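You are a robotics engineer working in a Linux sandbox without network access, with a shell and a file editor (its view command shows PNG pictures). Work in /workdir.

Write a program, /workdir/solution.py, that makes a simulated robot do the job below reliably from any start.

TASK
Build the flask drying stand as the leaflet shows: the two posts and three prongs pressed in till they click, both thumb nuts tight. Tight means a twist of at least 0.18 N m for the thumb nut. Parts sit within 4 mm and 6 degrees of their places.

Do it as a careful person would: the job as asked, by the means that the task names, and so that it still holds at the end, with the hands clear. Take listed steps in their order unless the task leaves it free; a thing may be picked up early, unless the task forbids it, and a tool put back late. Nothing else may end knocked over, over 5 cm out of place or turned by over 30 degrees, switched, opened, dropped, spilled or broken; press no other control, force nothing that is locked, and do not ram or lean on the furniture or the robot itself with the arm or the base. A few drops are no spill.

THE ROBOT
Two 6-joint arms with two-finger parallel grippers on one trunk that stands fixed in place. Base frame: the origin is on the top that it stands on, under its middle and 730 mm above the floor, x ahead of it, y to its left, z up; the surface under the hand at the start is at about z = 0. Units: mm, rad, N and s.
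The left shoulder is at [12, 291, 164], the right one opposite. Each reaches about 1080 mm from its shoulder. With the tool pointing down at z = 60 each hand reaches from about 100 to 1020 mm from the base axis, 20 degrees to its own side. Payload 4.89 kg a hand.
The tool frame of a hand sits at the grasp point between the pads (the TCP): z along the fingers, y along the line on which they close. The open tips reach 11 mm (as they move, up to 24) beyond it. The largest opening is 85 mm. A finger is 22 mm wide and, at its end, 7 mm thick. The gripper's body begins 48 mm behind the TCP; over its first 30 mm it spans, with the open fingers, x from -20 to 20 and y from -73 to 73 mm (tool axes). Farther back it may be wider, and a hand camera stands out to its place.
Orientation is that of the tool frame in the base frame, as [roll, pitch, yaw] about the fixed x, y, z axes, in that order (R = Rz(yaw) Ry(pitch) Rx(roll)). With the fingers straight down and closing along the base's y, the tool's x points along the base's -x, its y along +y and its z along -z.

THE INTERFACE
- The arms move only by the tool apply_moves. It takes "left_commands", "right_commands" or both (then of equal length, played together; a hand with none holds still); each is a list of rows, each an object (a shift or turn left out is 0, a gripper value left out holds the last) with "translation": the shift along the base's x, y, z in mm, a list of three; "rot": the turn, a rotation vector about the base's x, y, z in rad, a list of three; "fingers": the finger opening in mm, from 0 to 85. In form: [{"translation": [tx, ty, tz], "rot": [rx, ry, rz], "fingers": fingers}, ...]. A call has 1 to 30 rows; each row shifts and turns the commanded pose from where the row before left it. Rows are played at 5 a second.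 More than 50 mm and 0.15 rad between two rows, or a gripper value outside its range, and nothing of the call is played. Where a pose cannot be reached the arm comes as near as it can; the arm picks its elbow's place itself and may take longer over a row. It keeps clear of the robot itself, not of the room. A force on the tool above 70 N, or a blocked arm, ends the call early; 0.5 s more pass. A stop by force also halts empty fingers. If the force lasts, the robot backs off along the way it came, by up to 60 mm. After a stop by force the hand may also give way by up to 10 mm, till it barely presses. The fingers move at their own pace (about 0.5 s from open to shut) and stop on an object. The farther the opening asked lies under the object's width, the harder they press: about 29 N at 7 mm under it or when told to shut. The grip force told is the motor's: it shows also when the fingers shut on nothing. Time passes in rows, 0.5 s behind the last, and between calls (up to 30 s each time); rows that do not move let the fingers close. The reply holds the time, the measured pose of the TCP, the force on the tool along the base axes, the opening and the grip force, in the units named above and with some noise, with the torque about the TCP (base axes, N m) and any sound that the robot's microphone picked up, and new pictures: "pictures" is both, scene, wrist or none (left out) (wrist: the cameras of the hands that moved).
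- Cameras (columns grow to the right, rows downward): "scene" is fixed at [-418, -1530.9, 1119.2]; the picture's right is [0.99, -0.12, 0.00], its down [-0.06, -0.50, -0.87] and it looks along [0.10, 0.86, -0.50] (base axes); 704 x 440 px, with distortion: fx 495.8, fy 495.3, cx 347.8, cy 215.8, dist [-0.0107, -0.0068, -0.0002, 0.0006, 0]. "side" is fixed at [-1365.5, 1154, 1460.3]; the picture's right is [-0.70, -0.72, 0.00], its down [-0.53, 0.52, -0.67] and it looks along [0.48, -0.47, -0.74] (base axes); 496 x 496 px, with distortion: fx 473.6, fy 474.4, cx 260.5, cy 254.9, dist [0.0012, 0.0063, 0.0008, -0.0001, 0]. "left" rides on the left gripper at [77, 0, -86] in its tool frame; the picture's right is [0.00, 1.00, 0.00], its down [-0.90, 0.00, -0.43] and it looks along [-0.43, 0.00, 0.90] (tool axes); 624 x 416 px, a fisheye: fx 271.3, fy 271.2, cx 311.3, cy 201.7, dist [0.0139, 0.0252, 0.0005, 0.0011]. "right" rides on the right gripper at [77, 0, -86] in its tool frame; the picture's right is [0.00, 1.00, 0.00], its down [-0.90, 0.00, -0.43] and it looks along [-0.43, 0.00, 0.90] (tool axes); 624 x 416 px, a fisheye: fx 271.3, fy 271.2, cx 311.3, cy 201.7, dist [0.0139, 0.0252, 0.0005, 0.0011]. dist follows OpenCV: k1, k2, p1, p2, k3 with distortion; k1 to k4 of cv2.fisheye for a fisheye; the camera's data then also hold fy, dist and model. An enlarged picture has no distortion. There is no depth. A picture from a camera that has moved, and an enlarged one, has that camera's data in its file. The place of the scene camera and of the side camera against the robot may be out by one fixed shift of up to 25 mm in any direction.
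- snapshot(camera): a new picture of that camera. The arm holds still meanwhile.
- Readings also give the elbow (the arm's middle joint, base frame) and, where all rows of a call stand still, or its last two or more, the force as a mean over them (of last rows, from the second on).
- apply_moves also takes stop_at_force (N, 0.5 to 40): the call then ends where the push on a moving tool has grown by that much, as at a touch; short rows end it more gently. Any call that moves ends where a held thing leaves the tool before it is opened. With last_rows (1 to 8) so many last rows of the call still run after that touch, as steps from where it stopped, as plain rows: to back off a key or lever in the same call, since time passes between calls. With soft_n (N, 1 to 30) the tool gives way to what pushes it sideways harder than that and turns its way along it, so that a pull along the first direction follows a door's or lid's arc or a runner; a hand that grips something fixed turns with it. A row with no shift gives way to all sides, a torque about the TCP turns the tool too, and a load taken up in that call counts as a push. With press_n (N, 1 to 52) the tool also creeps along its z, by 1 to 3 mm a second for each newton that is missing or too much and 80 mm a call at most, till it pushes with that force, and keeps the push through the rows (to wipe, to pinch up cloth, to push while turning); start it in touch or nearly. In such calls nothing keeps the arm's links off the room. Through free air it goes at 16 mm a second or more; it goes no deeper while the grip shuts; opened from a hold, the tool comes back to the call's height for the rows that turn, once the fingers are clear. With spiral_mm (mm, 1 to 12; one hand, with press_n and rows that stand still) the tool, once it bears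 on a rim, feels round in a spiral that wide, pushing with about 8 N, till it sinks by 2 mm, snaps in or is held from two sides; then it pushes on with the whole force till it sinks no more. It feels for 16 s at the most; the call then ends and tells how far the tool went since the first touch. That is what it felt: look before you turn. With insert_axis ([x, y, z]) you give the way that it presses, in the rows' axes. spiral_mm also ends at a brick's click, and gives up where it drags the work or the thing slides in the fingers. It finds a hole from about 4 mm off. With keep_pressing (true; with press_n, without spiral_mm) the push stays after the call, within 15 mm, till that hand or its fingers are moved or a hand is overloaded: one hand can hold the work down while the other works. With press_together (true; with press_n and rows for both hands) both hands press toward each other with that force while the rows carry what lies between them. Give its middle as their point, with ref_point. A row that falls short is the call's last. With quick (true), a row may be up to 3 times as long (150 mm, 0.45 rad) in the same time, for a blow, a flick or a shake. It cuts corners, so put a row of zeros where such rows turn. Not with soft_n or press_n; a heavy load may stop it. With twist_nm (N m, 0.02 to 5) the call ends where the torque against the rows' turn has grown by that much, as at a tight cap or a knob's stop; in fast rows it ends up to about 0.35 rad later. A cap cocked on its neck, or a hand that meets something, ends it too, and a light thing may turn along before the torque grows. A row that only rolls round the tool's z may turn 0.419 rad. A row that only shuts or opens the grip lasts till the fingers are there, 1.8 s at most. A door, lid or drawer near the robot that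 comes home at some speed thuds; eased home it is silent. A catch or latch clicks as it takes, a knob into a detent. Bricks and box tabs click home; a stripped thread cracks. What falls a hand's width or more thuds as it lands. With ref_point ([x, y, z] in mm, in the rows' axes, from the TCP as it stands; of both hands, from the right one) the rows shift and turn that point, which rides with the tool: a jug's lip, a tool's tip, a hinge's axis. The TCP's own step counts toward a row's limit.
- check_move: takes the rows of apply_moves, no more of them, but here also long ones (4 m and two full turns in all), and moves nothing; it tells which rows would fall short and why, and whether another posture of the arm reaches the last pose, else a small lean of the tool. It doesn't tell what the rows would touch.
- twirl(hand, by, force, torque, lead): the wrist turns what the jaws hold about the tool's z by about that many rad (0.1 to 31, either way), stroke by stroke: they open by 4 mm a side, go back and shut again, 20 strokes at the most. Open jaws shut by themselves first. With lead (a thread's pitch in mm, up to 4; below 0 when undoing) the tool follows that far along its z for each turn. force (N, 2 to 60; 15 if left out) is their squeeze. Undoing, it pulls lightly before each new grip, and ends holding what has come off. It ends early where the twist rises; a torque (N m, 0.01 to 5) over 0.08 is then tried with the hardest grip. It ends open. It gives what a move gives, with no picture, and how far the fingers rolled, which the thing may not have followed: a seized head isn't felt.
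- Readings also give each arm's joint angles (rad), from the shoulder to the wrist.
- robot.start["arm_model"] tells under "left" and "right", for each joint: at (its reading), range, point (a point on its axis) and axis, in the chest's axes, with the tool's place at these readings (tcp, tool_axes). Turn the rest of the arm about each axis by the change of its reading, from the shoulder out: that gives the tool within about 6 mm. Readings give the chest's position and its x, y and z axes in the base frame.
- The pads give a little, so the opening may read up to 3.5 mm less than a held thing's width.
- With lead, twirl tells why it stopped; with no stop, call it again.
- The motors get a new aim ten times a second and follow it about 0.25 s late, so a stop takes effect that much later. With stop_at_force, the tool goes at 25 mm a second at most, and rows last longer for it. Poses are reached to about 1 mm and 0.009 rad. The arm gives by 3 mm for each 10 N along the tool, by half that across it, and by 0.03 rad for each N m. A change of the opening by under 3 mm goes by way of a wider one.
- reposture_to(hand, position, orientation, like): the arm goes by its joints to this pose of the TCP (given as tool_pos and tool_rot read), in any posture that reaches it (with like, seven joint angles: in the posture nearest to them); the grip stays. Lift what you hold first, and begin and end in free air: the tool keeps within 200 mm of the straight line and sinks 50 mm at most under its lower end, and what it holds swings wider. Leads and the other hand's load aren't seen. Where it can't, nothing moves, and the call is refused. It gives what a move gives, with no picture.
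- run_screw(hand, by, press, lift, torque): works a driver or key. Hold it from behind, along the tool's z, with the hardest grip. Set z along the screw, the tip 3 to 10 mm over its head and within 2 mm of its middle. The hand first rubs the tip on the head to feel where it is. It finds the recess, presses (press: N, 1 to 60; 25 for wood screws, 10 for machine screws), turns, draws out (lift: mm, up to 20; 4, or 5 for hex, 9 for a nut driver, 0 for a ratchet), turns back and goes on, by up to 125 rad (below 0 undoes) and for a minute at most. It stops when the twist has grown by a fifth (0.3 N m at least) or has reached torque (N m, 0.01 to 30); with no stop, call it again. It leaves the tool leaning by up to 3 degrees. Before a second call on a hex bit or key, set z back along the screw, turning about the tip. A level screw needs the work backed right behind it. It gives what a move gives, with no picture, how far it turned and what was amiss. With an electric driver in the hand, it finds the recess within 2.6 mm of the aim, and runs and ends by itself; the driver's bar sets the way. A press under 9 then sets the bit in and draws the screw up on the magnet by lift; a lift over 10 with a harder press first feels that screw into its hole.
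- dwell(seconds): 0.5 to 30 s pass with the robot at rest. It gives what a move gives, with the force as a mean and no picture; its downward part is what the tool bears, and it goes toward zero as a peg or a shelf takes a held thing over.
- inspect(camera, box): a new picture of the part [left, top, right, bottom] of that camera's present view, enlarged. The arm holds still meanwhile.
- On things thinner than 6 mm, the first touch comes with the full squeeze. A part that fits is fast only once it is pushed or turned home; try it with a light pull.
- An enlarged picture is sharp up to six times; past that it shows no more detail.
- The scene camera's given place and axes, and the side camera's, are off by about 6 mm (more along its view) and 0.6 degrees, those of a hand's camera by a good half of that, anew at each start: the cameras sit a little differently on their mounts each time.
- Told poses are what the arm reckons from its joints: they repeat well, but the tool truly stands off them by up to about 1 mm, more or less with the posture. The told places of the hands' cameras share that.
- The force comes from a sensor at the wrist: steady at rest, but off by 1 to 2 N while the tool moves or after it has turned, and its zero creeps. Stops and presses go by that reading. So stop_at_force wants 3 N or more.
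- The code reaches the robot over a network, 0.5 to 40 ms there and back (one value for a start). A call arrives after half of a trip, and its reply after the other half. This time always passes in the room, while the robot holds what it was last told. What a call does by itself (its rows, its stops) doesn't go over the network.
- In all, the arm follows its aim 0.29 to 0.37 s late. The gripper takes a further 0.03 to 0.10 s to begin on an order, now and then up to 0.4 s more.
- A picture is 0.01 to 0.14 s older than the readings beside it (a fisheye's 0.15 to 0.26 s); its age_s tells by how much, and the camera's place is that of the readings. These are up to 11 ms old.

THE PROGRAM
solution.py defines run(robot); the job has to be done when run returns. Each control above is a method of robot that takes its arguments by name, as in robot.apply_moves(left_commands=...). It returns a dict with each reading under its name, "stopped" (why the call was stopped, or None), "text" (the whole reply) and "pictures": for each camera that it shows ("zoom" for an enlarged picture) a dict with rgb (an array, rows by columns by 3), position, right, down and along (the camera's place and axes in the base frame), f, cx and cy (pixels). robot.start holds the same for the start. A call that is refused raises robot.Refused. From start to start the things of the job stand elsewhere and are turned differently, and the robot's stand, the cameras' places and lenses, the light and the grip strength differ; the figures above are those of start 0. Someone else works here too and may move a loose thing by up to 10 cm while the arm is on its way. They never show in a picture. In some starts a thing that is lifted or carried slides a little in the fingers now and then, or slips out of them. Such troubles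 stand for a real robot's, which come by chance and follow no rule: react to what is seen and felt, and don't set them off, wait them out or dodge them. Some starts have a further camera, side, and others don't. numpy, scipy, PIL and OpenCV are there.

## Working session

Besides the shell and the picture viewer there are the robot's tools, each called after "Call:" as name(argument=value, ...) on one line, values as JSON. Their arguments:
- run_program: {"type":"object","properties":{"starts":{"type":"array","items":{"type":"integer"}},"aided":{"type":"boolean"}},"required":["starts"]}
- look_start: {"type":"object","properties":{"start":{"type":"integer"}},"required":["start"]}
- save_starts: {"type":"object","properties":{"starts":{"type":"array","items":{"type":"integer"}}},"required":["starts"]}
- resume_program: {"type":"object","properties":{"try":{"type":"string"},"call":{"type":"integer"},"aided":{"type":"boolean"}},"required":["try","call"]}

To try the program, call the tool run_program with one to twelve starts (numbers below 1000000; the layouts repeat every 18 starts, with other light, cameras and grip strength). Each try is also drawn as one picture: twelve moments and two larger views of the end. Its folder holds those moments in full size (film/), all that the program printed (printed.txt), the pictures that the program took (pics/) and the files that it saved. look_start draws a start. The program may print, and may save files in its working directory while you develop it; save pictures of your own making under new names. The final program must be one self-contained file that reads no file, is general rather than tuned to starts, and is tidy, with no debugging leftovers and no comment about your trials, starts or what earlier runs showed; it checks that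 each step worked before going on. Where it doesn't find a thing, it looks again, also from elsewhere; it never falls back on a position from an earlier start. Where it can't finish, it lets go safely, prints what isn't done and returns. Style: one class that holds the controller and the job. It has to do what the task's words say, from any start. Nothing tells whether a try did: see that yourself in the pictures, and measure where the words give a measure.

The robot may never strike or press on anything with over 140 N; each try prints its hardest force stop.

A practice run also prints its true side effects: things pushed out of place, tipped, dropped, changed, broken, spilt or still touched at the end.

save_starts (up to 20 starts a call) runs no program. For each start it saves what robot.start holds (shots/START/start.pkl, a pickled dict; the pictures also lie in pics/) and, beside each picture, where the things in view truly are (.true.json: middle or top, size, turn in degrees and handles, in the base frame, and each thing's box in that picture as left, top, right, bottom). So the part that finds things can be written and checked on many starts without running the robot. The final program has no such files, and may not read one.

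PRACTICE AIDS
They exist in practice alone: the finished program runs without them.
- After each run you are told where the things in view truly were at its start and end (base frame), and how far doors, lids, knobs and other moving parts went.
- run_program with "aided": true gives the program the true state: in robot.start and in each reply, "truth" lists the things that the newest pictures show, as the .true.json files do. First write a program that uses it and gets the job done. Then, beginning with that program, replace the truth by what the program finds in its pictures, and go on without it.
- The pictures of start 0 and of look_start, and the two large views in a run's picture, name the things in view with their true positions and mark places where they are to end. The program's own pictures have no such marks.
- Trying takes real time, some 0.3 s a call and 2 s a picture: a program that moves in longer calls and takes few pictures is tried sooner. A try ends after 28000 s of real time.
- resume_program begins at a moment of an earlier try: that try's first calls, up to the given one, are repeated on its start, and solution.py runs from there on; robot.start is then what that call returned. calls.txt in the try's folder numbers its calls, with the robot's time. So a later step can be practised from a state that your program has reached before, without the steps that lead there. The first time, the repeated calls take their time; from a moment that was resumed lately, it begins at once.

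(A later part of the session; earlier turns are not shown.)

```bash
cd /workdir; cat src/c_motion.py src/d_see.py
```

```text
class StandBuilder:
    """The controller and the job."""

    def __init__(self, robot):
        self.robot = robot
        self.readings = robot.start
        self.catches = 0
        self.random = np.random.default_rng(0)
        self.things = {name: SimpleNamespace(name=name, kind=KINDS[name.split()[0]], pose=None, carrier=None,
                                             found=False, confirmed=False, done=False, misfits=0) for name in NAMES}
        for name, pose in IN_HOLDER.items():
            self.things[name].pose, self.things[name].carrier, self.things[name].found = pose, 'holder', True
        self.mount_error = {hand: np.zeros(6) for hand in HANDS}
        self.calibrated = set()
        self.leaflet_doubt = 9.0
        self.table_colour = {}

    # ------------------------------------------------------------ state

    def call(self, control, **arguments):
        """Works a control; keeps the readings, and count of the catches that were heard to snap in or pop out."""
        reply = getattr(self.robot, control)(**arguments)
        if 'left_tool_pos' in reply:
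            self.readings = reply
        heard = str(reply.get('heard') or '')
        self.catches += heard.count('snap') - heard.count('pop')
        return reply

    def tool(self, hand):
        pose = shift(*self.readings[hand + '_tool_pos'])
        pose[:3, :3] = Rotation.from_euler('xyz', self.readings[hand + '_tool_rot']).as_matrix()
        return pose

    def joints(self, hand):
        return np.delete(self.readings[hand + '_joint angles'], 2)

    def gap(self, hand):
        return float(np.clip(self.readings[hand + '_finger_gap'], 0, 85))

    def pose_of(self, thing):
        """A thing's pose in the base frame; thing.pose counts from its carrier, a hand or another thing."""
        if thing.carrier is None:
            return thing.pose
        if thing.carrier in HANDS:
            return self.tool(thing.carrier) @ thing.pose
        return self.pose_of(self.things[thing.carrier]) @ thing.pose

    def put(self, thing, pose, carrier=None):
        """Notes that a thing is at this pose of the base frame and rides on that carrier."""
        thing.carrier, thing.pose, thing.found = carrier, np.eye(4), True
        thing.pose = inverse(self.pose_of(thing)) @ pose

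    def lose(self, thing):
        """Notes that a thing has to be looked for again, first on the table under its last place."""
        pose = self.pose_of(thing)
        self.put(thing, shift(z=-carry(pose, thing.kind.corners)[:, 2].min()) @ pose)
        thing.found = thing.confirmed = thing.done = False

    def held_by(self, hand):
        return next((thing for thing in self.things.values() if thing.carrier == hand), None)

    def standing(self):
        """The known things that are in no hand."""
        return [thing for thing in self.things.values() if self.known(thing) and thing.carrier not in HANDS]

    def robot_spheres(self, hand, joints=None):
        """Middles and radii of the spheres that cover an arm and its hand."""
        poses, arm = forward(hand, self.joints(hand) if joints is None else joints)
        spheres = hand_spheres(self.gap(hand))
        return np.vstack([arm[0], carry(poses[0], spheres[:, :3])]), np.r_[ARM_RADII, spheres[:, 3]]

    # ------------------------------------------------------------ room to move

    def load_of(self, hand):
        thing = self.held_by(hand)
        return None if thing is None else spheres_of(thing.kind, thing.pose)

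    def rooms(self, hand, joints, gap, load=None, handled=None, floor=0.0, other=None):
        """The room left beyond the safety margins (below 0: too close); a row for each hazard, a column for each posture.

        The first row is that of the shoulder's housing, which no posture but the swing can mend.
        load: spheres of a held thing in the tool frame. handled: name of the thing that is taken or let go.
        floor: least height of hand and load. other: the other arm's joints; without them only its pedestal counts.
        """
        joints = np.atleast_2d(joints)
        if not np.isfinite(joints).all():
            return np.full((1, len(joints)), -np.inf)
        poses, arm = forward(hand, joints)
        spheres = hand_spheres(gap) if load is None else np.vstack([hand_spheres(gap), load])
        middles = np.concatenate([arm, carry(poses, spheres[:, :3])], axis=1)
        radii = np.r_[ARM_RADII, spheres[:, 3]]
        margins = np.where(radii > 30, 14.0, np.where(radii > 10, 7.0, 1.0))
        margins[:UPPER_PARTS] = 3.0
        others, other_radii = self.robot_spheres(other_hand(hand), other)
        count = PEDESTAL if other is None else None
        gripper = len(ARM_RADII) + 4
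        apart = np.where(np.arange(len(radii)) < len(ARM_RADII) + len(hand_spheres(gap)), 28.0, -8.0 if handled else 20.0)
        wide = radii + apart
        rooms = [
            np.full(len(joints), np.inf),
            gaps_between(middles[:, WRIST_PARTS:], wide[WRIST_PARTS:], arm[:, :UPPER_PARTS], radii[:UPPER_PARTS]) + 1,
            gaps_between(middles[:, gripper:], wide[gripper:], arm[:, FOREARM_PARTS], radii[FOREARM_PARTS]) - 2,
            gaps_between(middles, wide, others[:count], other_radii[:count]),
            gaps_between(middles, radii + apart.clip(6, 14), MAST[:, :3], MAST[:, 3]),
            (middles[:, UPPER_PARTS:, 2] - (radii + margins)[UPPER_PARTS:]).min(axis=1) - floor,
        ]
        low = np.flatnonzero((middles[..., 2] - radii).min(axis=0) < 320)
        low = low[low >= PEDESTAL]
        for pose, blocks, name in self.obstacles():
            chosen = low if name != handled else low[(radii[low] > 14) & (load is None)]
            chosen = chosen[(length(middles[:, chosen] - pose[:3, 3]) - radii[chosen]).min(axis=0) < span(blocks) + 40]
            distance = distance_to_blocks(middles[:, chosen], pose, blocks) - (radii + margins)[chosen]
            rooms[0] = np.minimum(rooms[0], distance[:, chosen < HOUSING].min(axis=1, initial=np.inf))
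            rooms.append(distance[:, chosen >= HOUSING].min(axis=1, initial=np.inf) - self.leaflet_doubt * (name == 'leaflet'))
        return np.array(rooms)

    def slack(self, hand, poses, handled=None):
        """For each tool pose, the least room that the hand has with its present load and the other arm as it stands."""
        return self.rooms(hand, joints_for(hand, poses), self.gap(hand), self.load_of(hand), handled,
                          other=self.joints(other_hand(hand))).min(axis=0)

    def obstacles(self):
        """Pose, blocks and name of all that is in the way, with stand-ins for tall things not yet found."""
        found = [(self.pose_of(thing), thing.kind.blocks, thing.name) for thing in self.standing()]
        return found + [(np.eye(4), zone, 'unknown') for name, zone in UNSEEN_ZONES.items()
                        if self.things[name].pose is None]

    def route(self, hand, end, other, tries):
        """Legs of joint angles to a posture, above the low things and past the other arm's posture; or None.

        It gives the other arm and the mast a wide berth if it can, and nothing less room than its two ends do.
        """
        start, gap, load = self.joints(hand), self.gap(hand), self.load_of(hand)

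        def room(postures):
            return self.rooms(hand, postures, gap, load, floor=TRAVEL_FLOOR, other=other)

        def leg(first, last):
            return np.linspace(first, last, 2 + int(abs(last - first).max() / 0.035))

        if abs(end - start).max() < 0.03:
            return []
        direct = room(leg(start, end))
        at_ends = direct[:, [0, -1]].min(axis=1, keepdims=True) - 1
        if (direct[:, -1] < np.minimum(-3, direct[:, 0])).any() or direct[0].min() < min(0, at_ends[0, 0]):
            return None
        for berth, attempt in product((30, 0), range(tries // 2)):
            least = np.minimum(at_ends, berth * np.isin(np.arange(len(direct)), (3, 4))[:, None])
            spread = np.array([0.3, 0.3, 0.4, 0.0, 0.1, 0.8]) * min(1.5, 0.2 + 5 * attempt / tries)
            stops = [start]
            for share in () if attempt == 0 else (self.random.uniform(0.3, 0.7),) if attempt % 2 else (0.1, 0.9):
                change = self.random.normal(size=6) * spread - self.random.uniform(0, 0.4) * np.array([0, 0.4, 0.6, 0, 0, 0])
                change[3] = change[1] + change[2]
                stops.append(np.clip(start + share * (end - start) + change, JOINT_LOW + 0.1, JOINT_HIGH - 0.1))
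            stops.append(end)
            legs = [leg(first, last) for first, last in zip(stops, stops[1:])]
            if all((room(postures) >= least).all() for postures in (stops, np.vstack(legs)[::5], *legs)):
                return legs
        return None

    def ways_to(self, hand, postures):
        """Routes for both arms: the idle one clear of all these postures, then the hand to the last; or None."""
        idle = other_hand(hand)
        poses, arm = forward(hand, postures)
        spheres = hand_spheres(85)
        middles, radii = np.concatenate([arm, carry(poses, spheres[:, :3])], axis=1), np.r_[ARM_RADII, spheres[:, 3]]
        parkings, failures = PARKINGS + [self.joints(idle)], 0
        gaps = [gaps_between(middles, radii, *(part[PEDESTAL:] for part in self.robot_spheres(idle, parked))).min()
                for parked in parkings]
        liking = np.minimum(gaps, 100) - np.arange(len(parkings))
        liking[-1] += 45 * (parkings[-1][0] < -1)
        for index in np.argsort(-liking):
            if failures < 3 and gaps[index] > 28:
                aside = self.route(idle, parkings[index], self.joints(hand), 30)
                legs = None if aside is None else self.route(hand, postures[-1], parkings[index], 200)
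                if legs is not None:
                    return SimpleNamespace(routes={idle: aside, hand: legs}, gap=gaps[index])
                failures += aside is not None
        return None

    # ------------------------------------------------------------ moving

    def play(self, hand, poses, rest=0, speed=1.0, **options):
        """Moves the tool through closely spaced poses in few rows; tells why it stopped short, or None."""
        rows, last = [], self.tool(hand)
        for pose, following in zip(poses, list(poses[1:]) + [None]):
            if following is None or (length(following[:3, 3] - last[:3, 3]) > 45 * speed
                                     or length(rotation_between(last, following)) > 0.14):
                rows.append(row(pose[:3, 3] - last[:3, 3], rotation_between(last, pose)))
                last = pose
        rows += [row()] * rest
        for first in range(0, len(rows), 30):
            stopped = self.call('apply_moves', **{hand + '_commands': rows[first:first + 30]}, **options)['stopped']
            if stopped:
                return stopped
        if length((last - self.tool(hand))[:3, 3]) > 9:
            self.call('dwell', seconds=1.0)
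        return 'it fell short' if length((last - self.tool(hand))[:3, 3]) > 9 else None

    def move(self, hand, pose, **options):
        return self.play(hand, straight(self.tool(hand), pose)[1:], **options)

    def set_gap(self, hand, gap):
        self.call('apply_moves', **{hand + '_commands': [{'fingers': float(gap)}] * 2})

    def lowest(self, pose, gap, load=None):
        spheres = hand_spheres(gap) if load is None else np.vstack([hand_spheres(gap), load])
        return (carry(pose, spheres[:, :3])[:, 2] - spheres[:, 3]).min()

    def drawn_back(self, pose, gap, load=None):
        """The pose drawn back along the tool till hand and load are above the low things."""
        rise = max(0.0, TRAVEL_FLOOR + 12 - self.lowest(pose, gap, load))
        return pose @ shift(z=-rise / max(0.4, -pose[2, 2]))

    def ways_up(self, pose, gap, load):
        """The poses above the low things that are reached along the tool and straight up."""
        drawn = self.drawn_back(pose, gap, load)
        return [drawn] if pose[2, 2] < -0.999 else [drawn, shift(z=(drawn - pose)[2, 3]) @ pose]

    def must(self, stopped):
        if stopped:
            raise RuntimeError(f'a move ended early: {stopped}')

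    def rise(self, hand):
        """Takes the hand up out of the low things, the way that leaves most room."""
        here, gap, load = self.tool(hand), self.gap(hand), self.load_of(hand)
        if self.lowest(here, gap, load) < TRAVEL_FLOOR + 6:
            ends = self.ways_up(here, gap, load)
            self.must(self.move(hand, max(ends, key=lambda end: self.slack(hand, straight(here, end)).clip(max=0).mean())))

    def follow(self, ways):
        for hand, legs in ways.routes.items():
            for postures in legs:
                self.must(self.play(hand, forward(hand, postures)[0][1:], rest=2 * (postures is legs[-1])))

    def reach(self, hand, postures):
        """Goes to the last of these postures with the other arm clear of them all; tells whether there was a way."""
        self.rise(hand)
        ways = self.ways_to(hand, postures) if np.isfinite(postures).all() else None
        if ways is not None:
            self.follow(ways)
        return ways is not None

    # ------------------------------------------------------------ seeing

    def view_from(self, hand, picture):
        told = shift(*picture['position'])
        told[:3, :3] = np.c_[picture['right'], picture['down'], picture['along']]
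        fisheye = picture.get('model') == 'fisheye'
        if fisheye:
            colour = table_colour(picture['rgb'])
            self.table_colour[hand] = self.table_colour.get(hand, 140 * WOOD) if colour is None else colour
        image = (cv2.GaussianBlur(picture['rgb'].astype(np.float32), (0, 0), 0.6) + 8) * (WOOD / self.table_colour[hand])
        own, other = (np.column_stack(self.robot_spheres(name)) for name in (hand, other_hand(hand)))
        return SimpleNamespace(
            hand=hand, told=told, tool=self.tool(hand), error=self.mount_error[hand], size=image.shape[:2],
            focal=np.array([picture['f'], picture.get('fy', picture['f'])]), centre=np.array([picture['cx'], picture['cy']]),
            lens=picture['dist'] if fisheye else None, image=image, colours=colour_maps(image) if fisheye else None, blind=(),
            spheres=np.vstack([own[:WRIST_PARTS], other, MAST]) + [0, 0, 0, 4], fingers=finger_blocks(self.gap(hand)))

    def snapshot(self, hand):
        return self.view_from(hand, self.call('snapshot', camera=hand)['pictures'][hand])

    def enlarge(self, view, spots):
        """An enlarged picture of these points, or the view itself where that would gain little."""
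        pixels = project(view, spots)
        low, high = pixels.min(axis=0), pixels.max(axis=0)
        size = max((high - low).max() + 16, 70)
        if size > 280:
            return view
        corner = np.clip((low + high - size) / 2, 0, np.array(view.size[::-1]) - size)
        box = [int(value) for value in (*corner, *(corner.astype(int) + int(size)))]
        return self.view_from(view.hand, self.call('inspect', camera=view.hand, box=box)['pictures']['zoom'])

    def riders(self, thing):
        return [other for other in self.things.values() if other.carrier == thing.name]

    def occluders(self, *left_out):
        return [(self.pose_of(thing), thing.kind.blocks) for thing in self.things.values()
                if self.known(thing) and thing.found and not any(thing is other for other in left_out)]

    def known(self, thing):
        return thing.pose is not None and (thing.carrier not in self.things or self.known(self.things[thing.carrier]))

    def look_of(self, thing, pose):
        return thing.kind.looks.get(attitude(pose), thing.kind.looks[UPRIGHT])

    def probes_of(self, thing, pose, view):
        """A thing's probes with those of what rides on it, less those that the riders hide."""
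        riders, own, groups = self.riders(thing), self.look_of(thing, pose), {}
        eye, covered = camera_pose(view)[:3, 3], thing.name == 'base' and len(riders) > 0
        for part in [thing] + riders:
            probes = own.probes + own.around if part is thing else part.kind.looks[UPRIGHT].probes[:1 if covered else None]
            for index, (colour, spots) in enumerate(probes):
                spots = spots if part is thing else carry(part.pose, spots)
                if riders and self.known(thing):
                    towards = carry(thing.pose, spots) - eye
                    hits = [distance_to_hit(eye, unit(towards), self.pose_of(rider), rider.kind.blocks)
                            for rider in riders if rider is not part]
                    spots = spots[np.min(hits + [length(towards)], axis=0) >= length(towards)]
                if covered:
                    key = ('steel' if part is thing and colour == 'pale' else colour,)
                else:
                    key = (colour, part.name.split()[0], index)
                groups.setdefault(key, []).extend(spots)
        return [(key[0], carry(pose, spots)) for key, spots in groups.items() if len(spots) > 1]

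    def edges_of(self, thing, pose):
        """A thing's outlines; the holder, wood on wood, is told by those of its pegs."""
        if thing.carrier in HANDS:
            return thing.kind.held
        return self.look_of(thing, pose).edges or [(carry(rider.pose, corners), cue) for rider in self.riders(thing)
                                                   for corners, cue in rider.kind.looks[UPRIGHT].edges]

    def hiders(self, thing, pose):
        """What can hide the outlines of a thing at this pose."""
        riders = self.riders(thing)
        return self.occluders(thing, *riders) + [(pose @ rider.pose, rider.kind.blocks) for rider in riders
                                                 if thing.name != 'holder']

    def candidates(self, thing, views, reach=None, rests=None):
        """Poses at which the views show a thing's colours, with their scores, best first.

        reach: how far from its last place to look. rests: the poses to lay on the table, if not the one that it had.
        """
        shape, area, found = thing.kind, TABLE, []
        if reach is not None:
            x, y, _ = carry(thing.pose, shape.middle)
            area, rests = (x - reach, x + reach, y - reach, y + reach), rests or [shift(-x, -y) @ thing.pose]
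        depths = [depth_map(view, self.occluders(thing, *self.riders(thing))) for view in views]
        for pose in rests or [np.eye(4)]:
            turns = shape.turns if abs(pose[2, 2]) > 0.999 else 1
            yaws = np.arange(0, 2 * np.pi / turns, np.radians(4.5)) if turns <= 4 else [0.0]
            if thing.name == 'leaflet':
                yaws = np.arange(-2.1, -1.0, 0.035)
            close = reach is not None and reach < 30
            if close and turns <= 4:
                yaws = np.arange(-3, 4) * 0.03
            cell = 2.0 if close else 4.0 if length(shape.corners - shape.middle).max() > 140 else 3.0
            found += [(score, place @ pose)
                      for score, place in match(views, depths, self.probes_of(thing, pose, views[0]), area, yaws, cell)]
        return sorted(found, key=lambda one: -one[0])
```

```bash
cd /workdir; cat src/e_find.py
```

```text
    # ------------------------------------------------------------ finding

    def fit(self, thing, views, guess, spread=RESTING, **options):
        options.setdefault('frame', heading(thing.kind, guess))
        fit = fit_pose(views, self.edges_of(thing, guess), guess, spread, self.hiders(thing, guess), **options)
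        fit.seen /= self.exposure(thing)
        return fit

    def exposure(self, thing):
        """How much of a thing's outlines can show at best: the base gets covered by the parts on it."""
        return 1 / (1 + (thing.name == 'base') * len(self.riders(thing)) / 8)

    def outline(self, thing, pose):
        return carry(pose, np.vstack([corners for corners, _ in self.edges_of(thing, pose)]))

    def share_in_sight(self, thing, view):
        pose = self.pose_of(thing)
        return in_sight(view, self.outline(thing, pose), self.hiders(thing, pose)).mean() / self.exposure(thing)

    def taken(self, thing, pose):
        """Whether another thing already stands where this one would."""
        core = carry(pose, [thing.kind.middle, *getattr(thing.kind, 'spots', [])[:1]])
        return any(distance_to_blocks(core, self.pose_of(other), other.kind.blocks).min() < 2.5 for other in self.standing()
                   if other.found and other is not thing and other.carrier != thing.name
                   and (thing.name, other.name) != ('grid', 'base'))

    def spot(self, thing, view, reach=None):
        """Looks for a thing on the table, within reach of its last place or anywhere; notes it if it shows."""
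        best, least = None, 0.62
        for score, guess in self.candidates(thing, [view], reach)[:3]:
            if score < 0.5 + 0.2 * self.exposure(thing) or self.taken(thing, guess):
                continue
            if not self.edges_of(thing, guess):
                best = guess
                break
            fit = self.fit(thing, [self.enlarge(view, self.outline(thing, guess))], guess,
                           RESTING if view.hand in self.calibrated else ROUGH, radii=(8, 5, 3, 2, 1.2, 0.8))
            if view.hand not in self.calibrated:
                fit.pose = shift(*fit.pose[:2, 3]) @ turn(z=np.arctan2(fit.pose[1, 0], fit.pose[0, 0]))
            if fit.seen > 0.4 and fit.quality > least:
                best, least = fit.pose, fit.quality
            if least > 0.85:
                break
        if best is not None:
            self.put(thing, best)
        return best is not None

    def refit(self, thing, view, reach=np.inf):
        """Measures a thing that is within reach of where it is thought to be; tells whether it shows there."""
        pose = self.pose_of(thing)
        fit = self.fit(thing, [self.enlarge(view, self.outline(thing, pose))], pose)
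        moved = length((fit.pose - pose)[:3, 3])
        shows = fit.seen > 0.25 and fit.quality > (0.45 if moved < 2 else 0.58) and moved < reach
        if shows:
            self.put(thing, fit.pose, thing.carrier)
        return shows

    def track(self, thing, view):
        """Measures a known thing afresh, also if it or its carrier has been moved; tells whether it shows."""
        if thing.carrier is None:
            return self.refit(thing, view) or self.spot(thing, view, 25) or self.spot(thing, view, 130)
        return self.refit(thing, view, 3) or (self.track(self.things[thing.carrier], view) and self.refit(thing, view))

    def watch(self, view, but):
        """Notes where loose things near the hand have been moved to."""
        for thing in self.standing():
            if (thing.carrier is None and thing.found and thing is not but and self.edges_of(thing, thing.pose)
                    and length(thing.pose[:2, 3] - view.tool[:2, 3]) < 380 and self.share_in_sight(thing, view) > 0.7
                    and self.candidates(thing, [view], 12)[0][0] < 0.65):
                self.spot(thing, view, 130)

    def views_over(self, hand, place, heights, offsets=(-45,)):
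        """Postures all round from which the hand's camera looks down on a place; more aslant with more offset."""
        poses = np.array([shift(*place[:2], height) @ turn(z=index * np.pi / 4) @ DOWN @ shift(x=offset)
                          for index, height, offset in zip(range(8), cycle(heights), cycle(offsets))])
        postures = [joints for joints in joints_for(hand, poses) if self.rooms(hand, joints, 85).min() > 0]
        return sorted(postures, key=lambda joints: abs(joints[5] - np.copysign(3, self.joints(hand)[5])))

    def tour(self, hand, postures, count):
        """Takes pictures from this many of the postures, evenly spread."""
        for index in np.unique(np.linspace(0, len(postures) - 1, min(count, len(postures))).round()).astype(int):
            if self.reach(hand, [postures[index]]):
                if self.gap(hand) < 80 and not self.held_by(hand):
                    self.set_gap(hand, 85)
                yield self.snapshot(hand)

    def lookouts(self, things):
        """Hands and postures to look for things from: over their last places first, then over the whole table."""
        hands = sorted(HANDS, key=lambda hand: hand != self.hand_at_work())
        for thing in things:
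            if thing.pose is not None:
                place = carry(thing.pose, thing.kind.middle)
                views = [(hand, joints) for hand in hands for joints in self.views_over(hand, place, [330], [40])[::3]]
                yield from views[:3]
        for places, hand in product((LOOKOUTS[:2], LOOKOUTS[2:]), hands):
            for x, y, yaw in places:
                side = MIRROR[hand][1]
                yield hand, joints_for(hand, shift(x, side * y, 430) @ turn(z=side * np.radians(yaw)) @ DOWN)[0]

    def sits(self, thing, view):
        """Whether a part shows just where it is thought to be; of the shiny pegs, less of the outline ever shows."""
        pose = self.pose_of(thing)
        fit = self.fit(thing, [self.enlarge(view, self.outline(thing, pose))], pose, [2, 2, 1, 0.02, 0.02, 0.02])
        return fit.quality > (0.38 if thing.name in IN_HOLDER else 0.7) and length((fit.pose - pose)[:2, 3]) < 4

    def in_place(self, thing, view):
        """Looks whether a lost part has come to rest on its own seat or back in the holder; notes it if so."""
        last = thing.pose
        for carrier, places in (('base', SEATS), ('holder', IN_HOLDER)):
            if thing.name in places and self.things[carrier].found:
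                thing.pose, thing.carrier = places[thing.name], carrier
                pose = self.pose_of(thing)
                thing.found = (length((pose - last)[:2, 3]) < 60 and (carrier == 'base' or not self.taken(thing, pose))
                               and self.sits(thing, view))
                if thing.found:
                    return True
        thing.pose, thing.carrier = last, None
        return False

    def on_shelf(self, thing, pose):
        """Whether a part at this pose would be lying on the mounted shelf."""
        shelf, below = self.things['shelf'], carry(pose, [thing.kind.middle])
        below[:, 2] = carry(pose, thing.kind.corners)[:, 2].min()
        return shelf.carrier == 'base' and distance_to_blocks(below, self.pose_of(shelf), shelf.kind.blocks)[0] < 10

    def loose_fit(self, thing, views, guess):
        """Fits a part that may rest at any height and aslant."""
        return self.fit(thing, views, guess, [8, 8, 8, *self.look_of(thing, guess).sway, 0.12], radii=(8, 5, 3, 2, 1.2, 0.8, 0.8))

    def unexplained(self, thing, view):
        """The view as it serves to find a fallen part: blind to known things, but for flat ones that it may lie on."""
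        base, pale = self.things['base'], thing.kind in (KINDS['post'], KINDS['shelf'])
        flat = [base] + [self.things[name] for name in ('grid', 'holder', 'shelf')[:3 - pale]]
        blind = self.occluders(thing, *flat) + [(base.pose, base.kind.blocks[1:])]
        colours = against_plate(view, base.pose, 0.58 if thing.name == 'shelf' else 1.0) if pale else view.colours
        return SimpleNamespace(**dict(vars(view), blind=blind, colours=colours))

    def resting_pose(self, thing, views, zooms):
        """How a fallen part rests near its noted place, by views from several sides; None if it is not there."""
        shape, fits, views = thing.kind, [], [self.unexplained(thing, view) for view in views]
        heights = (SHELF_TOP,) if self.on_shelf(thing, thing.pose) else (0, 12, 24, 38, 52)
        for way, look in shape.looks.items():
            rests, guesses = [rest(shape, way, lean, height) for lean in look.leans for height in heights], []
            for score, guess in self.candidates(thing, views, 45, rests):
                if score > 0.55 and len(guesses) < 4 and not self.taken(thing, guess) and all(
                        apart(shape, guess, other) > 8 for other in guesses):
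                    guesses.append(guess)
            count = 1 if way != LYING else 12 if shape is KINDS['nut'] else 2
            for guess, yaw in product(guesses, np.arange(count) * 2 * np.pi / count):
                middle = heading(shape, guess)
                fits.append(self.loose_fit(thing, zooms, middle @ turn(z=yaw) @ inverse(middle) @ guess))
        fits = [fit for fit in fits if fit.seen > 0.25 and fit.strain < 15]
        fits = [self.loose_fit(thing, zooms, fit.pose) for fit in sorted(fits, key=lambda fit: -fit.quality)[:3]] + fits
        fits = [fit for fit in fits if fit.quality > 0.5 and fit.strain < 15
                and not self.taken(thing, fit.pose) and carry(fit.pose, shape.corners)[:, 2].min() > -6]
        if not fits:
            return None
        best = max(fits, key=lambda fit: fit.evidence).pose
        for level in (0, PLATE_TOP, SHELF_TOP):
            if apart(shape, laid_flat(shape, best, level), best) < 4.5:
                return self.fit(thing, zooms, laid_flat(shape, best, level)).pose
        return best

    def clear_views(self, hand, thing, place):
        """Postures from which nothing known hides a place; slanting ones too if steep ones are few."""
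        clear = []
        for height, offset in ((260, 50), (235, 140)):
            for joints in self.views_over(hand, place, [height], [offset])[:7] if len(clear) < 3 else ():
                eye = carry(forward(hand, joints)[0][0], CAMERA)[0]
                if all(distance_to_hit(eye, unit(place - eye)[None], *occluder)[0] > length(place - eye) - 5
                       for occluder in self.occluders(thing)):
                    clear.append(joints)
        return clear

    def examine(self, thing, guess):
        """Looks at a place from several sides to learn how a fallen part rests there; tells whether it is there.

        A part that turns out to be just where it was missed counts as confirmed: one poor view no longer unsettles it.
        """
        last, middle, views, zooms = thing.pose, carry(guess, thing.kind.middle), [], []
        box = rim(*middle[:2], max(15, middle[2] - 45), length(thing.kind.corners - thing.kind.middle).max() + 25)
        box = np.vstack([box, carry(guess, thing.kind.corners) + 20 * UP])
        for hand in sorted(HANDS, key=lambda hand: hand != self.hand_at_work()):
            for view in self.tour(hand, self.clear_views(hand, thing, middle), 4) if len(views) < 3 else ():
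                views.append(view)
                zooms.append(self.enlarge(view, box))
        if len(views) < 2:
            return False
        self.measure_leaflet(views)
        thing.pose = guess
        pose, thing.pose = self.resting_pose(thing, views, zooms), last
        if pose is not None:
            thing.confirmed = length((carry(pose, thing.kind.middle) - carry(last, thing.kind.middle))[:2]) < 3
            self.put(thing, pose)
        return pose is not None

    def glimpse(self, thing, view, reach, ruled_out):
        """The likeliest pose at which one view shows a fallen part, away from places that are ruled out; or None."""
        shape, plain, best, least = thing.kind, self.unexplained(thing, view), None, 1.15
        for way, look in shape.looks.items():
            rests = [rest(shape, way, lean, height) for lean in look.leans for height in (0, PLATE_TOP)]
            guesses = self.candidates(thing, [plain], reach, rests)
            if self.things['shelf'].carrier == 'base':
                high = self.candidates(thing, [plain], reach, [rest(shape, way, height=SHELF_TOP)])
                guesses = [(score, guess) for score, guess in high if self.on_shelf(thing, guess)][:1] + guesses
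            guesses = [(score, guess) for score, guess in guesses if score > 0.58 and not self.taken(thing, shift(z=8) @ guess)
                       and all(length(carry(guess, shape.middle) - place) > 25 for place in ruled_out)]
            for score, guess in guesses[:6]:
                fit = self.loose_fit(thing, [view], guess)
                merit = score + fit.quality * (fit.seen > 0.3) - 0.2 * (way == UPRIGHT and shape is KINDS['post'])
                if merit > least:
                    best, least = guess, merit
        return best

    def upset_pegs(self, view):
        """The pegs near the hand that no longer stand straight in the holder, noted as lost."""
        pegs = [peg for peg in self.riders(self.things['holder']) if self.things['holder'].found
                and length((self.pose_of(peg) - view.tool)[:2, 3]) < 170 and self.share_in_sight(peg, view) > 0.7]
        pegs = [peg for peg in pegs if not self.refit(peg, view, 4)]
        for peg in pegs:
            self.lose(peg)
        return pegs

    def search(self, *things):
        """Looks over the table from one place after another till these things are found; tells whether they are."""
        wanted, ruled_out = [thing for thing in things if not thing.found], []
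        for index, (hand, joints) in enumerate(self.lookouts(list(wanted))):
            if all(thing.found for thing in wanted):
                break
            for view in self.tour(hand, [joints], 1):
                if any(thing.name in IN_HOLDER for thing in wanted):
                    wanted += self.upset_pegs(view)
                for thing in (thing for thing in wanted if not thing.found):
                    if thing.pose is None or thing.name not in SEATS:
                        self.spot(thing, view)
                    elif not self.in_place(thing, view):
                        guess = self.glimpse(thing, view, 330 if index < 3 else None, ruled_out)
                        if guess is not None and not self.examine(thing, guess):
                            ruled_out.append(carry(guess, thing.kind.middle))
                        if guess is not None:
                            break
        return all(thing.found for thing in things)

    def find(self, thing):
        """Makes sure that there is a place to go to for a thing."""
        if thing.carrier == 'holder' and not self.search(self.things['holder']):
            self.lose(thing)
        if not self.search(thing):
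            raise RuntimeError(f'the {thing.name} is nowhere to be seen')

    def measure_leaflet(self, views):
        """Measures the leaflet by its edges, so that the hands may come close to it."""
        leaflet = self.things['leaflet']
        if leaflet.found:
            fit = fit_pose(views, LEAFLET_EDGES, leaflet.pose, [10, 10, 0.3, 0.003, 0.003, 0.04], self.occluders(leaflet),
                           leaflet.pose, radii=(12, 8, 5, 3, 2, 1.5))
            if fit.seen > 0.2 and fit.quality > 0.65:
                leaflet.pose, self.leaflet_doubt = fit.pose, 1.0

    def calibrate(self, hand):
        """Finds how a hand's camera sits on its mount, from views of the base all round."""
        base, views, zooms, places = self.things['base'], [], [], []
        self.find(base)
        for view in self.tour(hand, self.views_over(hand, base.pose[:3, 3], [235, 370], [-45, 45, -75]), 6):
            score, pose = self.candidates(base, [view], 130)[0]
            if score > 0.75:
                base.pose = pose
                views.append(view)
                zooms.append(self.enlarge(view, self.outline(base, pose)))
                places.extend(pose[:2, 3])
        if len(views) >= 3:
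            system = np.vstack([np.c_[np.eye(2), -view.tool[:2, :2]] for view in views])
            base.pose[:2, 3], offset = np.linalg.lstsq(system, places, rcond=None)[0].reshape(2, 2)
            for view in zooms:
                view.error = view.error + np.r_[offset, 0, 0, 0, 0]
            fit = self.fit(base, zooms, base.pose, [8, 8, 0.2, 0.002, 0.002, 0.05], mount=True,
                           radii=(8, 8, 5, 3, 2, 1.2, 0.8, 0.8))
            if fit.quality > 0.8 and fit.strain < 4:
                self.put(base, fit.pose)
                self.mount_error[hand] = fit.mount
                self.calibrated.add(hand)
                for view in views:
                    view.error = fit.mount
                return self.measure_leaflet(views)
        self.lose(base)
        raise RuntimeError(f'the views of the base from the {hand} hand do not agree')
```

```bash
cd /workdir; cat src/f_plan.py
```

```text
    # ------------------------------------------------------------ planning

    def hand_at_work(self):
        return max(HANDS, key=lambda hand: self.joints(hand)[0])

    def stance(self, hand, thing, contact, grip, hover, aside=np.eye(4), tight=False):
        """The way down to a tool pose at which the thing is taken or let go, and its cost; None if there is no room.

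        tight: the fingers open little, and the thing may brush past what it lies against.
        """
        gap = thing.kind.width + (NARROW_OPENING if tight else OPENING)
        above, lifted = shift(*hover * approach(contact)) @ contact, aside @ shift(z=hover) @ contact
        low = joints_for(hand, straight(contact, above, 20))
        if self.rooms(hand, low, gap, handled=thing.name).min() < 0:
            return None
        load = spheres_of(thing.kind, inverse(grip))
        for top in self.ways_up(lifted, thing.kind.width, load):
            high = joints_for(hand, straight(lifted, top, 30))
            if self.rooms(hand, high, gap, load * [1, 1, 1, 0.55 if tight else 1], handled=thing.name).min() >= 0:
                postures = np.vstack([low, high])
                cramped = np.maximum(0, 0.3 - np.minimum(postures - JOINT_LOW, JOINT_HIGH - postures).min(axis=0)).sum()
                return SimpleNamespace(hand=hand, contact=contact, hover=hover, above=above, postures=postures, grip=grip, gap=gap,
                                       cost=4 * np.arccos(np.clip(-contact[2, 2], -1, 1)) + 2 * cramped + 3 * tight)
        return None

    def way_out(self, thing):
        """The level shift that takes a thing out from under the pedestals' overhang before it is lifted."""
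        pose, travel = self.pose_of(thing), np.zeros(3)
        for x, y, radius in PEDESTALS:
            missing = radius - distance_to_blocks(np.array([[x, y, 8.0]]), pose, thing.kind.blocks)[0]
            travel[:2] += 1.4 * max(0.0, missing) * unit(pose[:2, 3] - [x, y])
        return shift(*travel * (thing.carrier is None))

    def taking(self, hand, thing, grip):
        """The stance for a grip; the hand's bulk is kept on the side of the stand, where the table is known."""
        pose = self.pose_of(thing)
        contact = pose @ grip
        hover = carry(pose, thing.kind.corners)[:, 2].max() + 12 - self.lowest(contact, thing.kind.width)
        way = (hand, thing, contact, grip, max(30, hover), self.way_out(thing))
        stance = self.stance(*way) or self.stance(*way, tight=True)
        if stance:
            outward = (pose - self.things['base'].pose)[:2, 3]
            bulk = carry(contact, hand_spheres(thing.kind.width)[:, :3])[:, :2] - pose[:2, 3]
            stance.cost += ramp(length(outward), 250, 400) * max(0, (bulk @ unit(outward)).max() - 30) / 60
        return stance

    def settings(self, hand, thing, grip, seat, roll):
        """The stances to set a thing, so gripped, on its seat, the best first; roll: the wrist's angle before."""
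        stances = []
        if thing.kind is KINDS['nut'] and seat[2, 3] > PLATE_TOP and grip[2, 2] > -0.995:
            return []
        for spin in np.arange(thing.kind.turns) * 2 * np.pi / thing.kind.turns:
            contact = seat @ turn(z=spin) @ grip
            level = contact[2, 2] < -0.35 and abs(contact[2, 1]) < 0.25
            stance = level and self.stance(hand, thing, contact, grip, thing.kind.lead_in + 10)
            if stance:
                camera = carry(inverse(self.things['base'].pose) @ stance.above, CAMERA)[0]
                stance.cost += 0.1 * abs(stance.postures[0, 5] - roll) + length(camera[:2]) / 200
                stance.spin = turn(z=spin)
                stances.append(stance)
        return sorted(stances, key=lambda stance: stance.cost)

    def grips(self, thing, seat):
        """Tool poses in the thing's frame whose finger tips stay off the ground, here and at the seat; with their costs."""
        pose, shape = self.pose_of(thing), thing.kind
        lean = abs(np.arccos(np.clip(pose[2, 2], -1, 1)) - np.arccos(attitude(pose)))
        tips = np.vstack([points([-11, 11], [-gap / 2 - 7, gap / 2 + 7], [finger_reach(gap)])
                          for gap in (shape.width, shape.width + OPENING)])
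        for spot, spin, tilt in product(range(len(shape.spots)), np.arange(shape.turns) * 2 * np.pi / shape.turns, TILTS):
            grip = shift(*shape.spots[spot]) @ turn(z=spin) @ turn(y=tilt) @ DOWN
            ups = np.array([pose[2, :3], UP if attitude(seat) == UPRIGHT else -unit(grip[:3, 2] * [1, 1, 0])])
            slants = np.arccos(np.clip(-ups @ grip[:3, 2], -1, 1))
            if slants.max() < 1.1 and abs(ups[0] @ grip[:3, 1]) < 0.1 + lean:
                for up in ups:
                    way = up - (up @ grip[:3, 1]) * grip[:3, 1]
                    missing = (shape.corners @ up).min() + 2.5 - (carry(grip, tips) @ up).min()
                    grip = shift(*way * max(0, missing) / (way @ up)) @ grip
                yield 0.3 * (spot > 0) + length(np.subtract(shape.spots[spot], shape.spots[0])) / 120 + slants ** 2 @ [0.7, 0.9], 4 * slants.sum(), grip

    def plan(self, thing, seat):
        """The cheapest stance to take a thing such that it can then be set on its seat, or None."""
        best = None
        for offset, slant, grip in sorted(self.grips(thing, seat), key=lambda one: one[0] + one[1]):
            if best and best.cost < offset + slant:
                break
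            for hand in HANDS:
                taking = self.taking(hand, thing, grip)
                if taking is None or (best and best.cost < offset + taking.cost):
                    continue
                for setting in self.settings(hand, thing, grip, seat, taking.postures[0, 5])[:1]:
                    taking.cost += offset + setting.cost + 0.2 * (hand != self.hand_at_work())
                    if best is None or taking.cost < best.cost:
                        taking.ways = self.ways_to(hand, taking.postures)
                        if taking.ways:
                            taking.cost += 2 * (1 - ramp(taking.ways.gap, 28, 90))
                            best = min(best or taking, taking, key=lambda stance: stance.cost)
        return best

    def free_places(self, thing, way):
        """A few poses in this attitude on the table near the stand, clear of other things."""
        resting, spheres = rest(thing.kind, way), spheres_of(thing.kind, np.eye(4))
        places = np.array([shift(x, y) @ turn(z=yaw) @ resting for x, y, yaw in
                           points(range(170, 451, 35), range(-315, 316, 35), np.arange(8) * np.pi / 4)])
        spots = carry(places, spheres[:, :3])
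        rooms = [distance_to_blocks(spots, pose, blocks) for pose, blocks, name in self.obstacles() if name != thing.name]
        rooms += [length(spots[..., :2] - (x, y)) - 1.7 * radius for x, y, radius in PEDESTALS]
        rooms += [560 - spots[..., 0], 420 - abs(spots[..., 1])]
        room = (np.min(rooms, axis=0) - spheres[:, 3]).min(axis=1)
        liking = np.minimum(room, 70) - 0.02 * length(places[:, :2, 3] - [330, 0]) + self.random.uniform(0, 12, len(room))
        return [places[index] for index in np.argsort(-liking)[:6] if room[index] > 12]

    def crowding(self, thing, places):
        """How far other things stand into the room that fingers and hand need to take a thing at each of these places."""
        floor, total = carry(thing.pose, thing.kind.corners)[:, 2].min(), 0.0
        for radius in (thing.kind.width / 2 + 30, 105):
            middles = places * [1, 1, 0] + (floor + radius) * UP
            gaps = [distance_to_blocks(middles, pose, blocks) for pose, blocks, name in self.obstacles() if name != thing.name]
            gaps += [length(places[..., :2] - (x, y)) - size for x, y, size in PEDESTALS]
            total = total + (np.maximum(0, radius - np.array(gaps)) ** 2).sum(axis=0)
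        return np.sqrt(total)

    def pushes(self, thing):
        """Level pushes on a thing's sides that would give it more room, the best first."""
        shape, found = thing.kind, []
        frame, corners, spots = heading(shape, thing.pose), carry(thing.pose, shape.corners), carry(thing.pose, shape.spots)
        middle, spheres = frame[:3, 3], spheres_of(shape, thing.pose)
        inertia = 0.4 * (length((corners - middle)[:, :2]) ** 2).max()

        def room(travel):
            return min((distance_to_blocks(spheres[:, :3] + travel, pose, blocks) - spheres[:, 3]).min()
                       for pose, blocks, name in self.obstacles() if name != thing.name)

        crowded, least = self.crowding(thing, spots).min(), min(room(0), 0) - 2
        for side in np.arange(8) * np.pi / 4:
            outward, across = (frame @ turn(z=side))[:3, :2].T
            face = corners[corners @ outward > (corners @ outward).max() - 3]
            height = max(corners[:, 2].min() + 2.5, face[:, 2].min() - 1)
            for offset, slant in product(np.linspace((face @ across).min() - 4, (face @ across).max() + 4, 5), (-0.45, 0, 0.45)):
                point = outward * (face @ outward).max() + across * offset + height * UP
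                way, lever = -turn(z=slant)[:3, :3] @ outward, np.cross(UP, point - middle)
                drift = np.linalg.solve(np.eye(3) + np.outer(lever, lever) / inertia, way)
                flow = drift + np.cross(UP, spots - middle) * (lever @ drift) / inertia
                for stroke in (20, 40, 65, 100):
                    if room(stroke * drift) < least:
                        break
                    gain = crowded - self.crowding(thing, spots + stroke * flow).min() - 0.1 * stroke
                    found.append(SimpleNamespace(point=point, outward=outward, way=way, stroke=stroke, drift=stroke * drift,
                                                 gain=gain + self.random.uniform(0, 5) - 6 * abs(slant)))
        return sorted(found, key=lambda push: -push.gain)

    def push_starts(self, hand, push):
        """Tool poses with the shut finger tips just before the point of a push, the steepest first."""
        poses = []
        for tilt, spin, distance in product((0, 0.3, -0.3, 0.6, -0.6), np.arange(4) * np.pi / 2, (11, 14, 18, 24)):
            pose = turn(z=np.arctan2(push.outward[1], push.outward[0]) + spin) @ turn(y=tilt) @ DOWN @ shift(z=-finger_reach(0))
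            poses.append(shift(*push.point + distance * push.outward - self.lowest(pose, 0) * UP) @ pose)
        poses = np.array(poses)
        joints = joints_for(hand, poses)
        free = np.isfinite(joints).all(axis=1)
        if free.any():
            free[free] = self.rooms(hand, joints[free], 0).min(axis=0) >= 0
        return [group[clear][0] for group, clear in zip(poses.reshape(-1, 4, 4, 4), free.reshape(-1, 4)) if clear.any()]

    def plan_push(self, thing):
        """The best push that a hand has room for, with that hand, its start and its way there; or None."""
        starts = {}
        for push, hand in product(self.pushes(thing), sorted(HANDS, key=lambda hand: hand != self.hand_at_work())):
            key = (hand, *push.point, *push.outward)
            if key not in starts:
                starts[key] = self.push_starts(hand, push)
            for start in starts[key]:
                end = shift(*push.stroke * push.way) @ start
                along = joints_for(hand, np.vstack([straight(self.drawn_back(end, 0), end, 25), straight(end, start)]))
                if self.rooms(hand, along, 0, np.empty((0, 4)), thing.name).min() >= 0:
                    down = joints_for(hand, straight(start, self.drawn_back(start, 0), 20))
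                    push.ways = self.rooms(hand, down, 0).min() >= 0 and self.ways_to(hand, np.vstack([along, down]))
                    if push.ways:
                        push.hand, push.start = hand, start
                        return push
        return None
```

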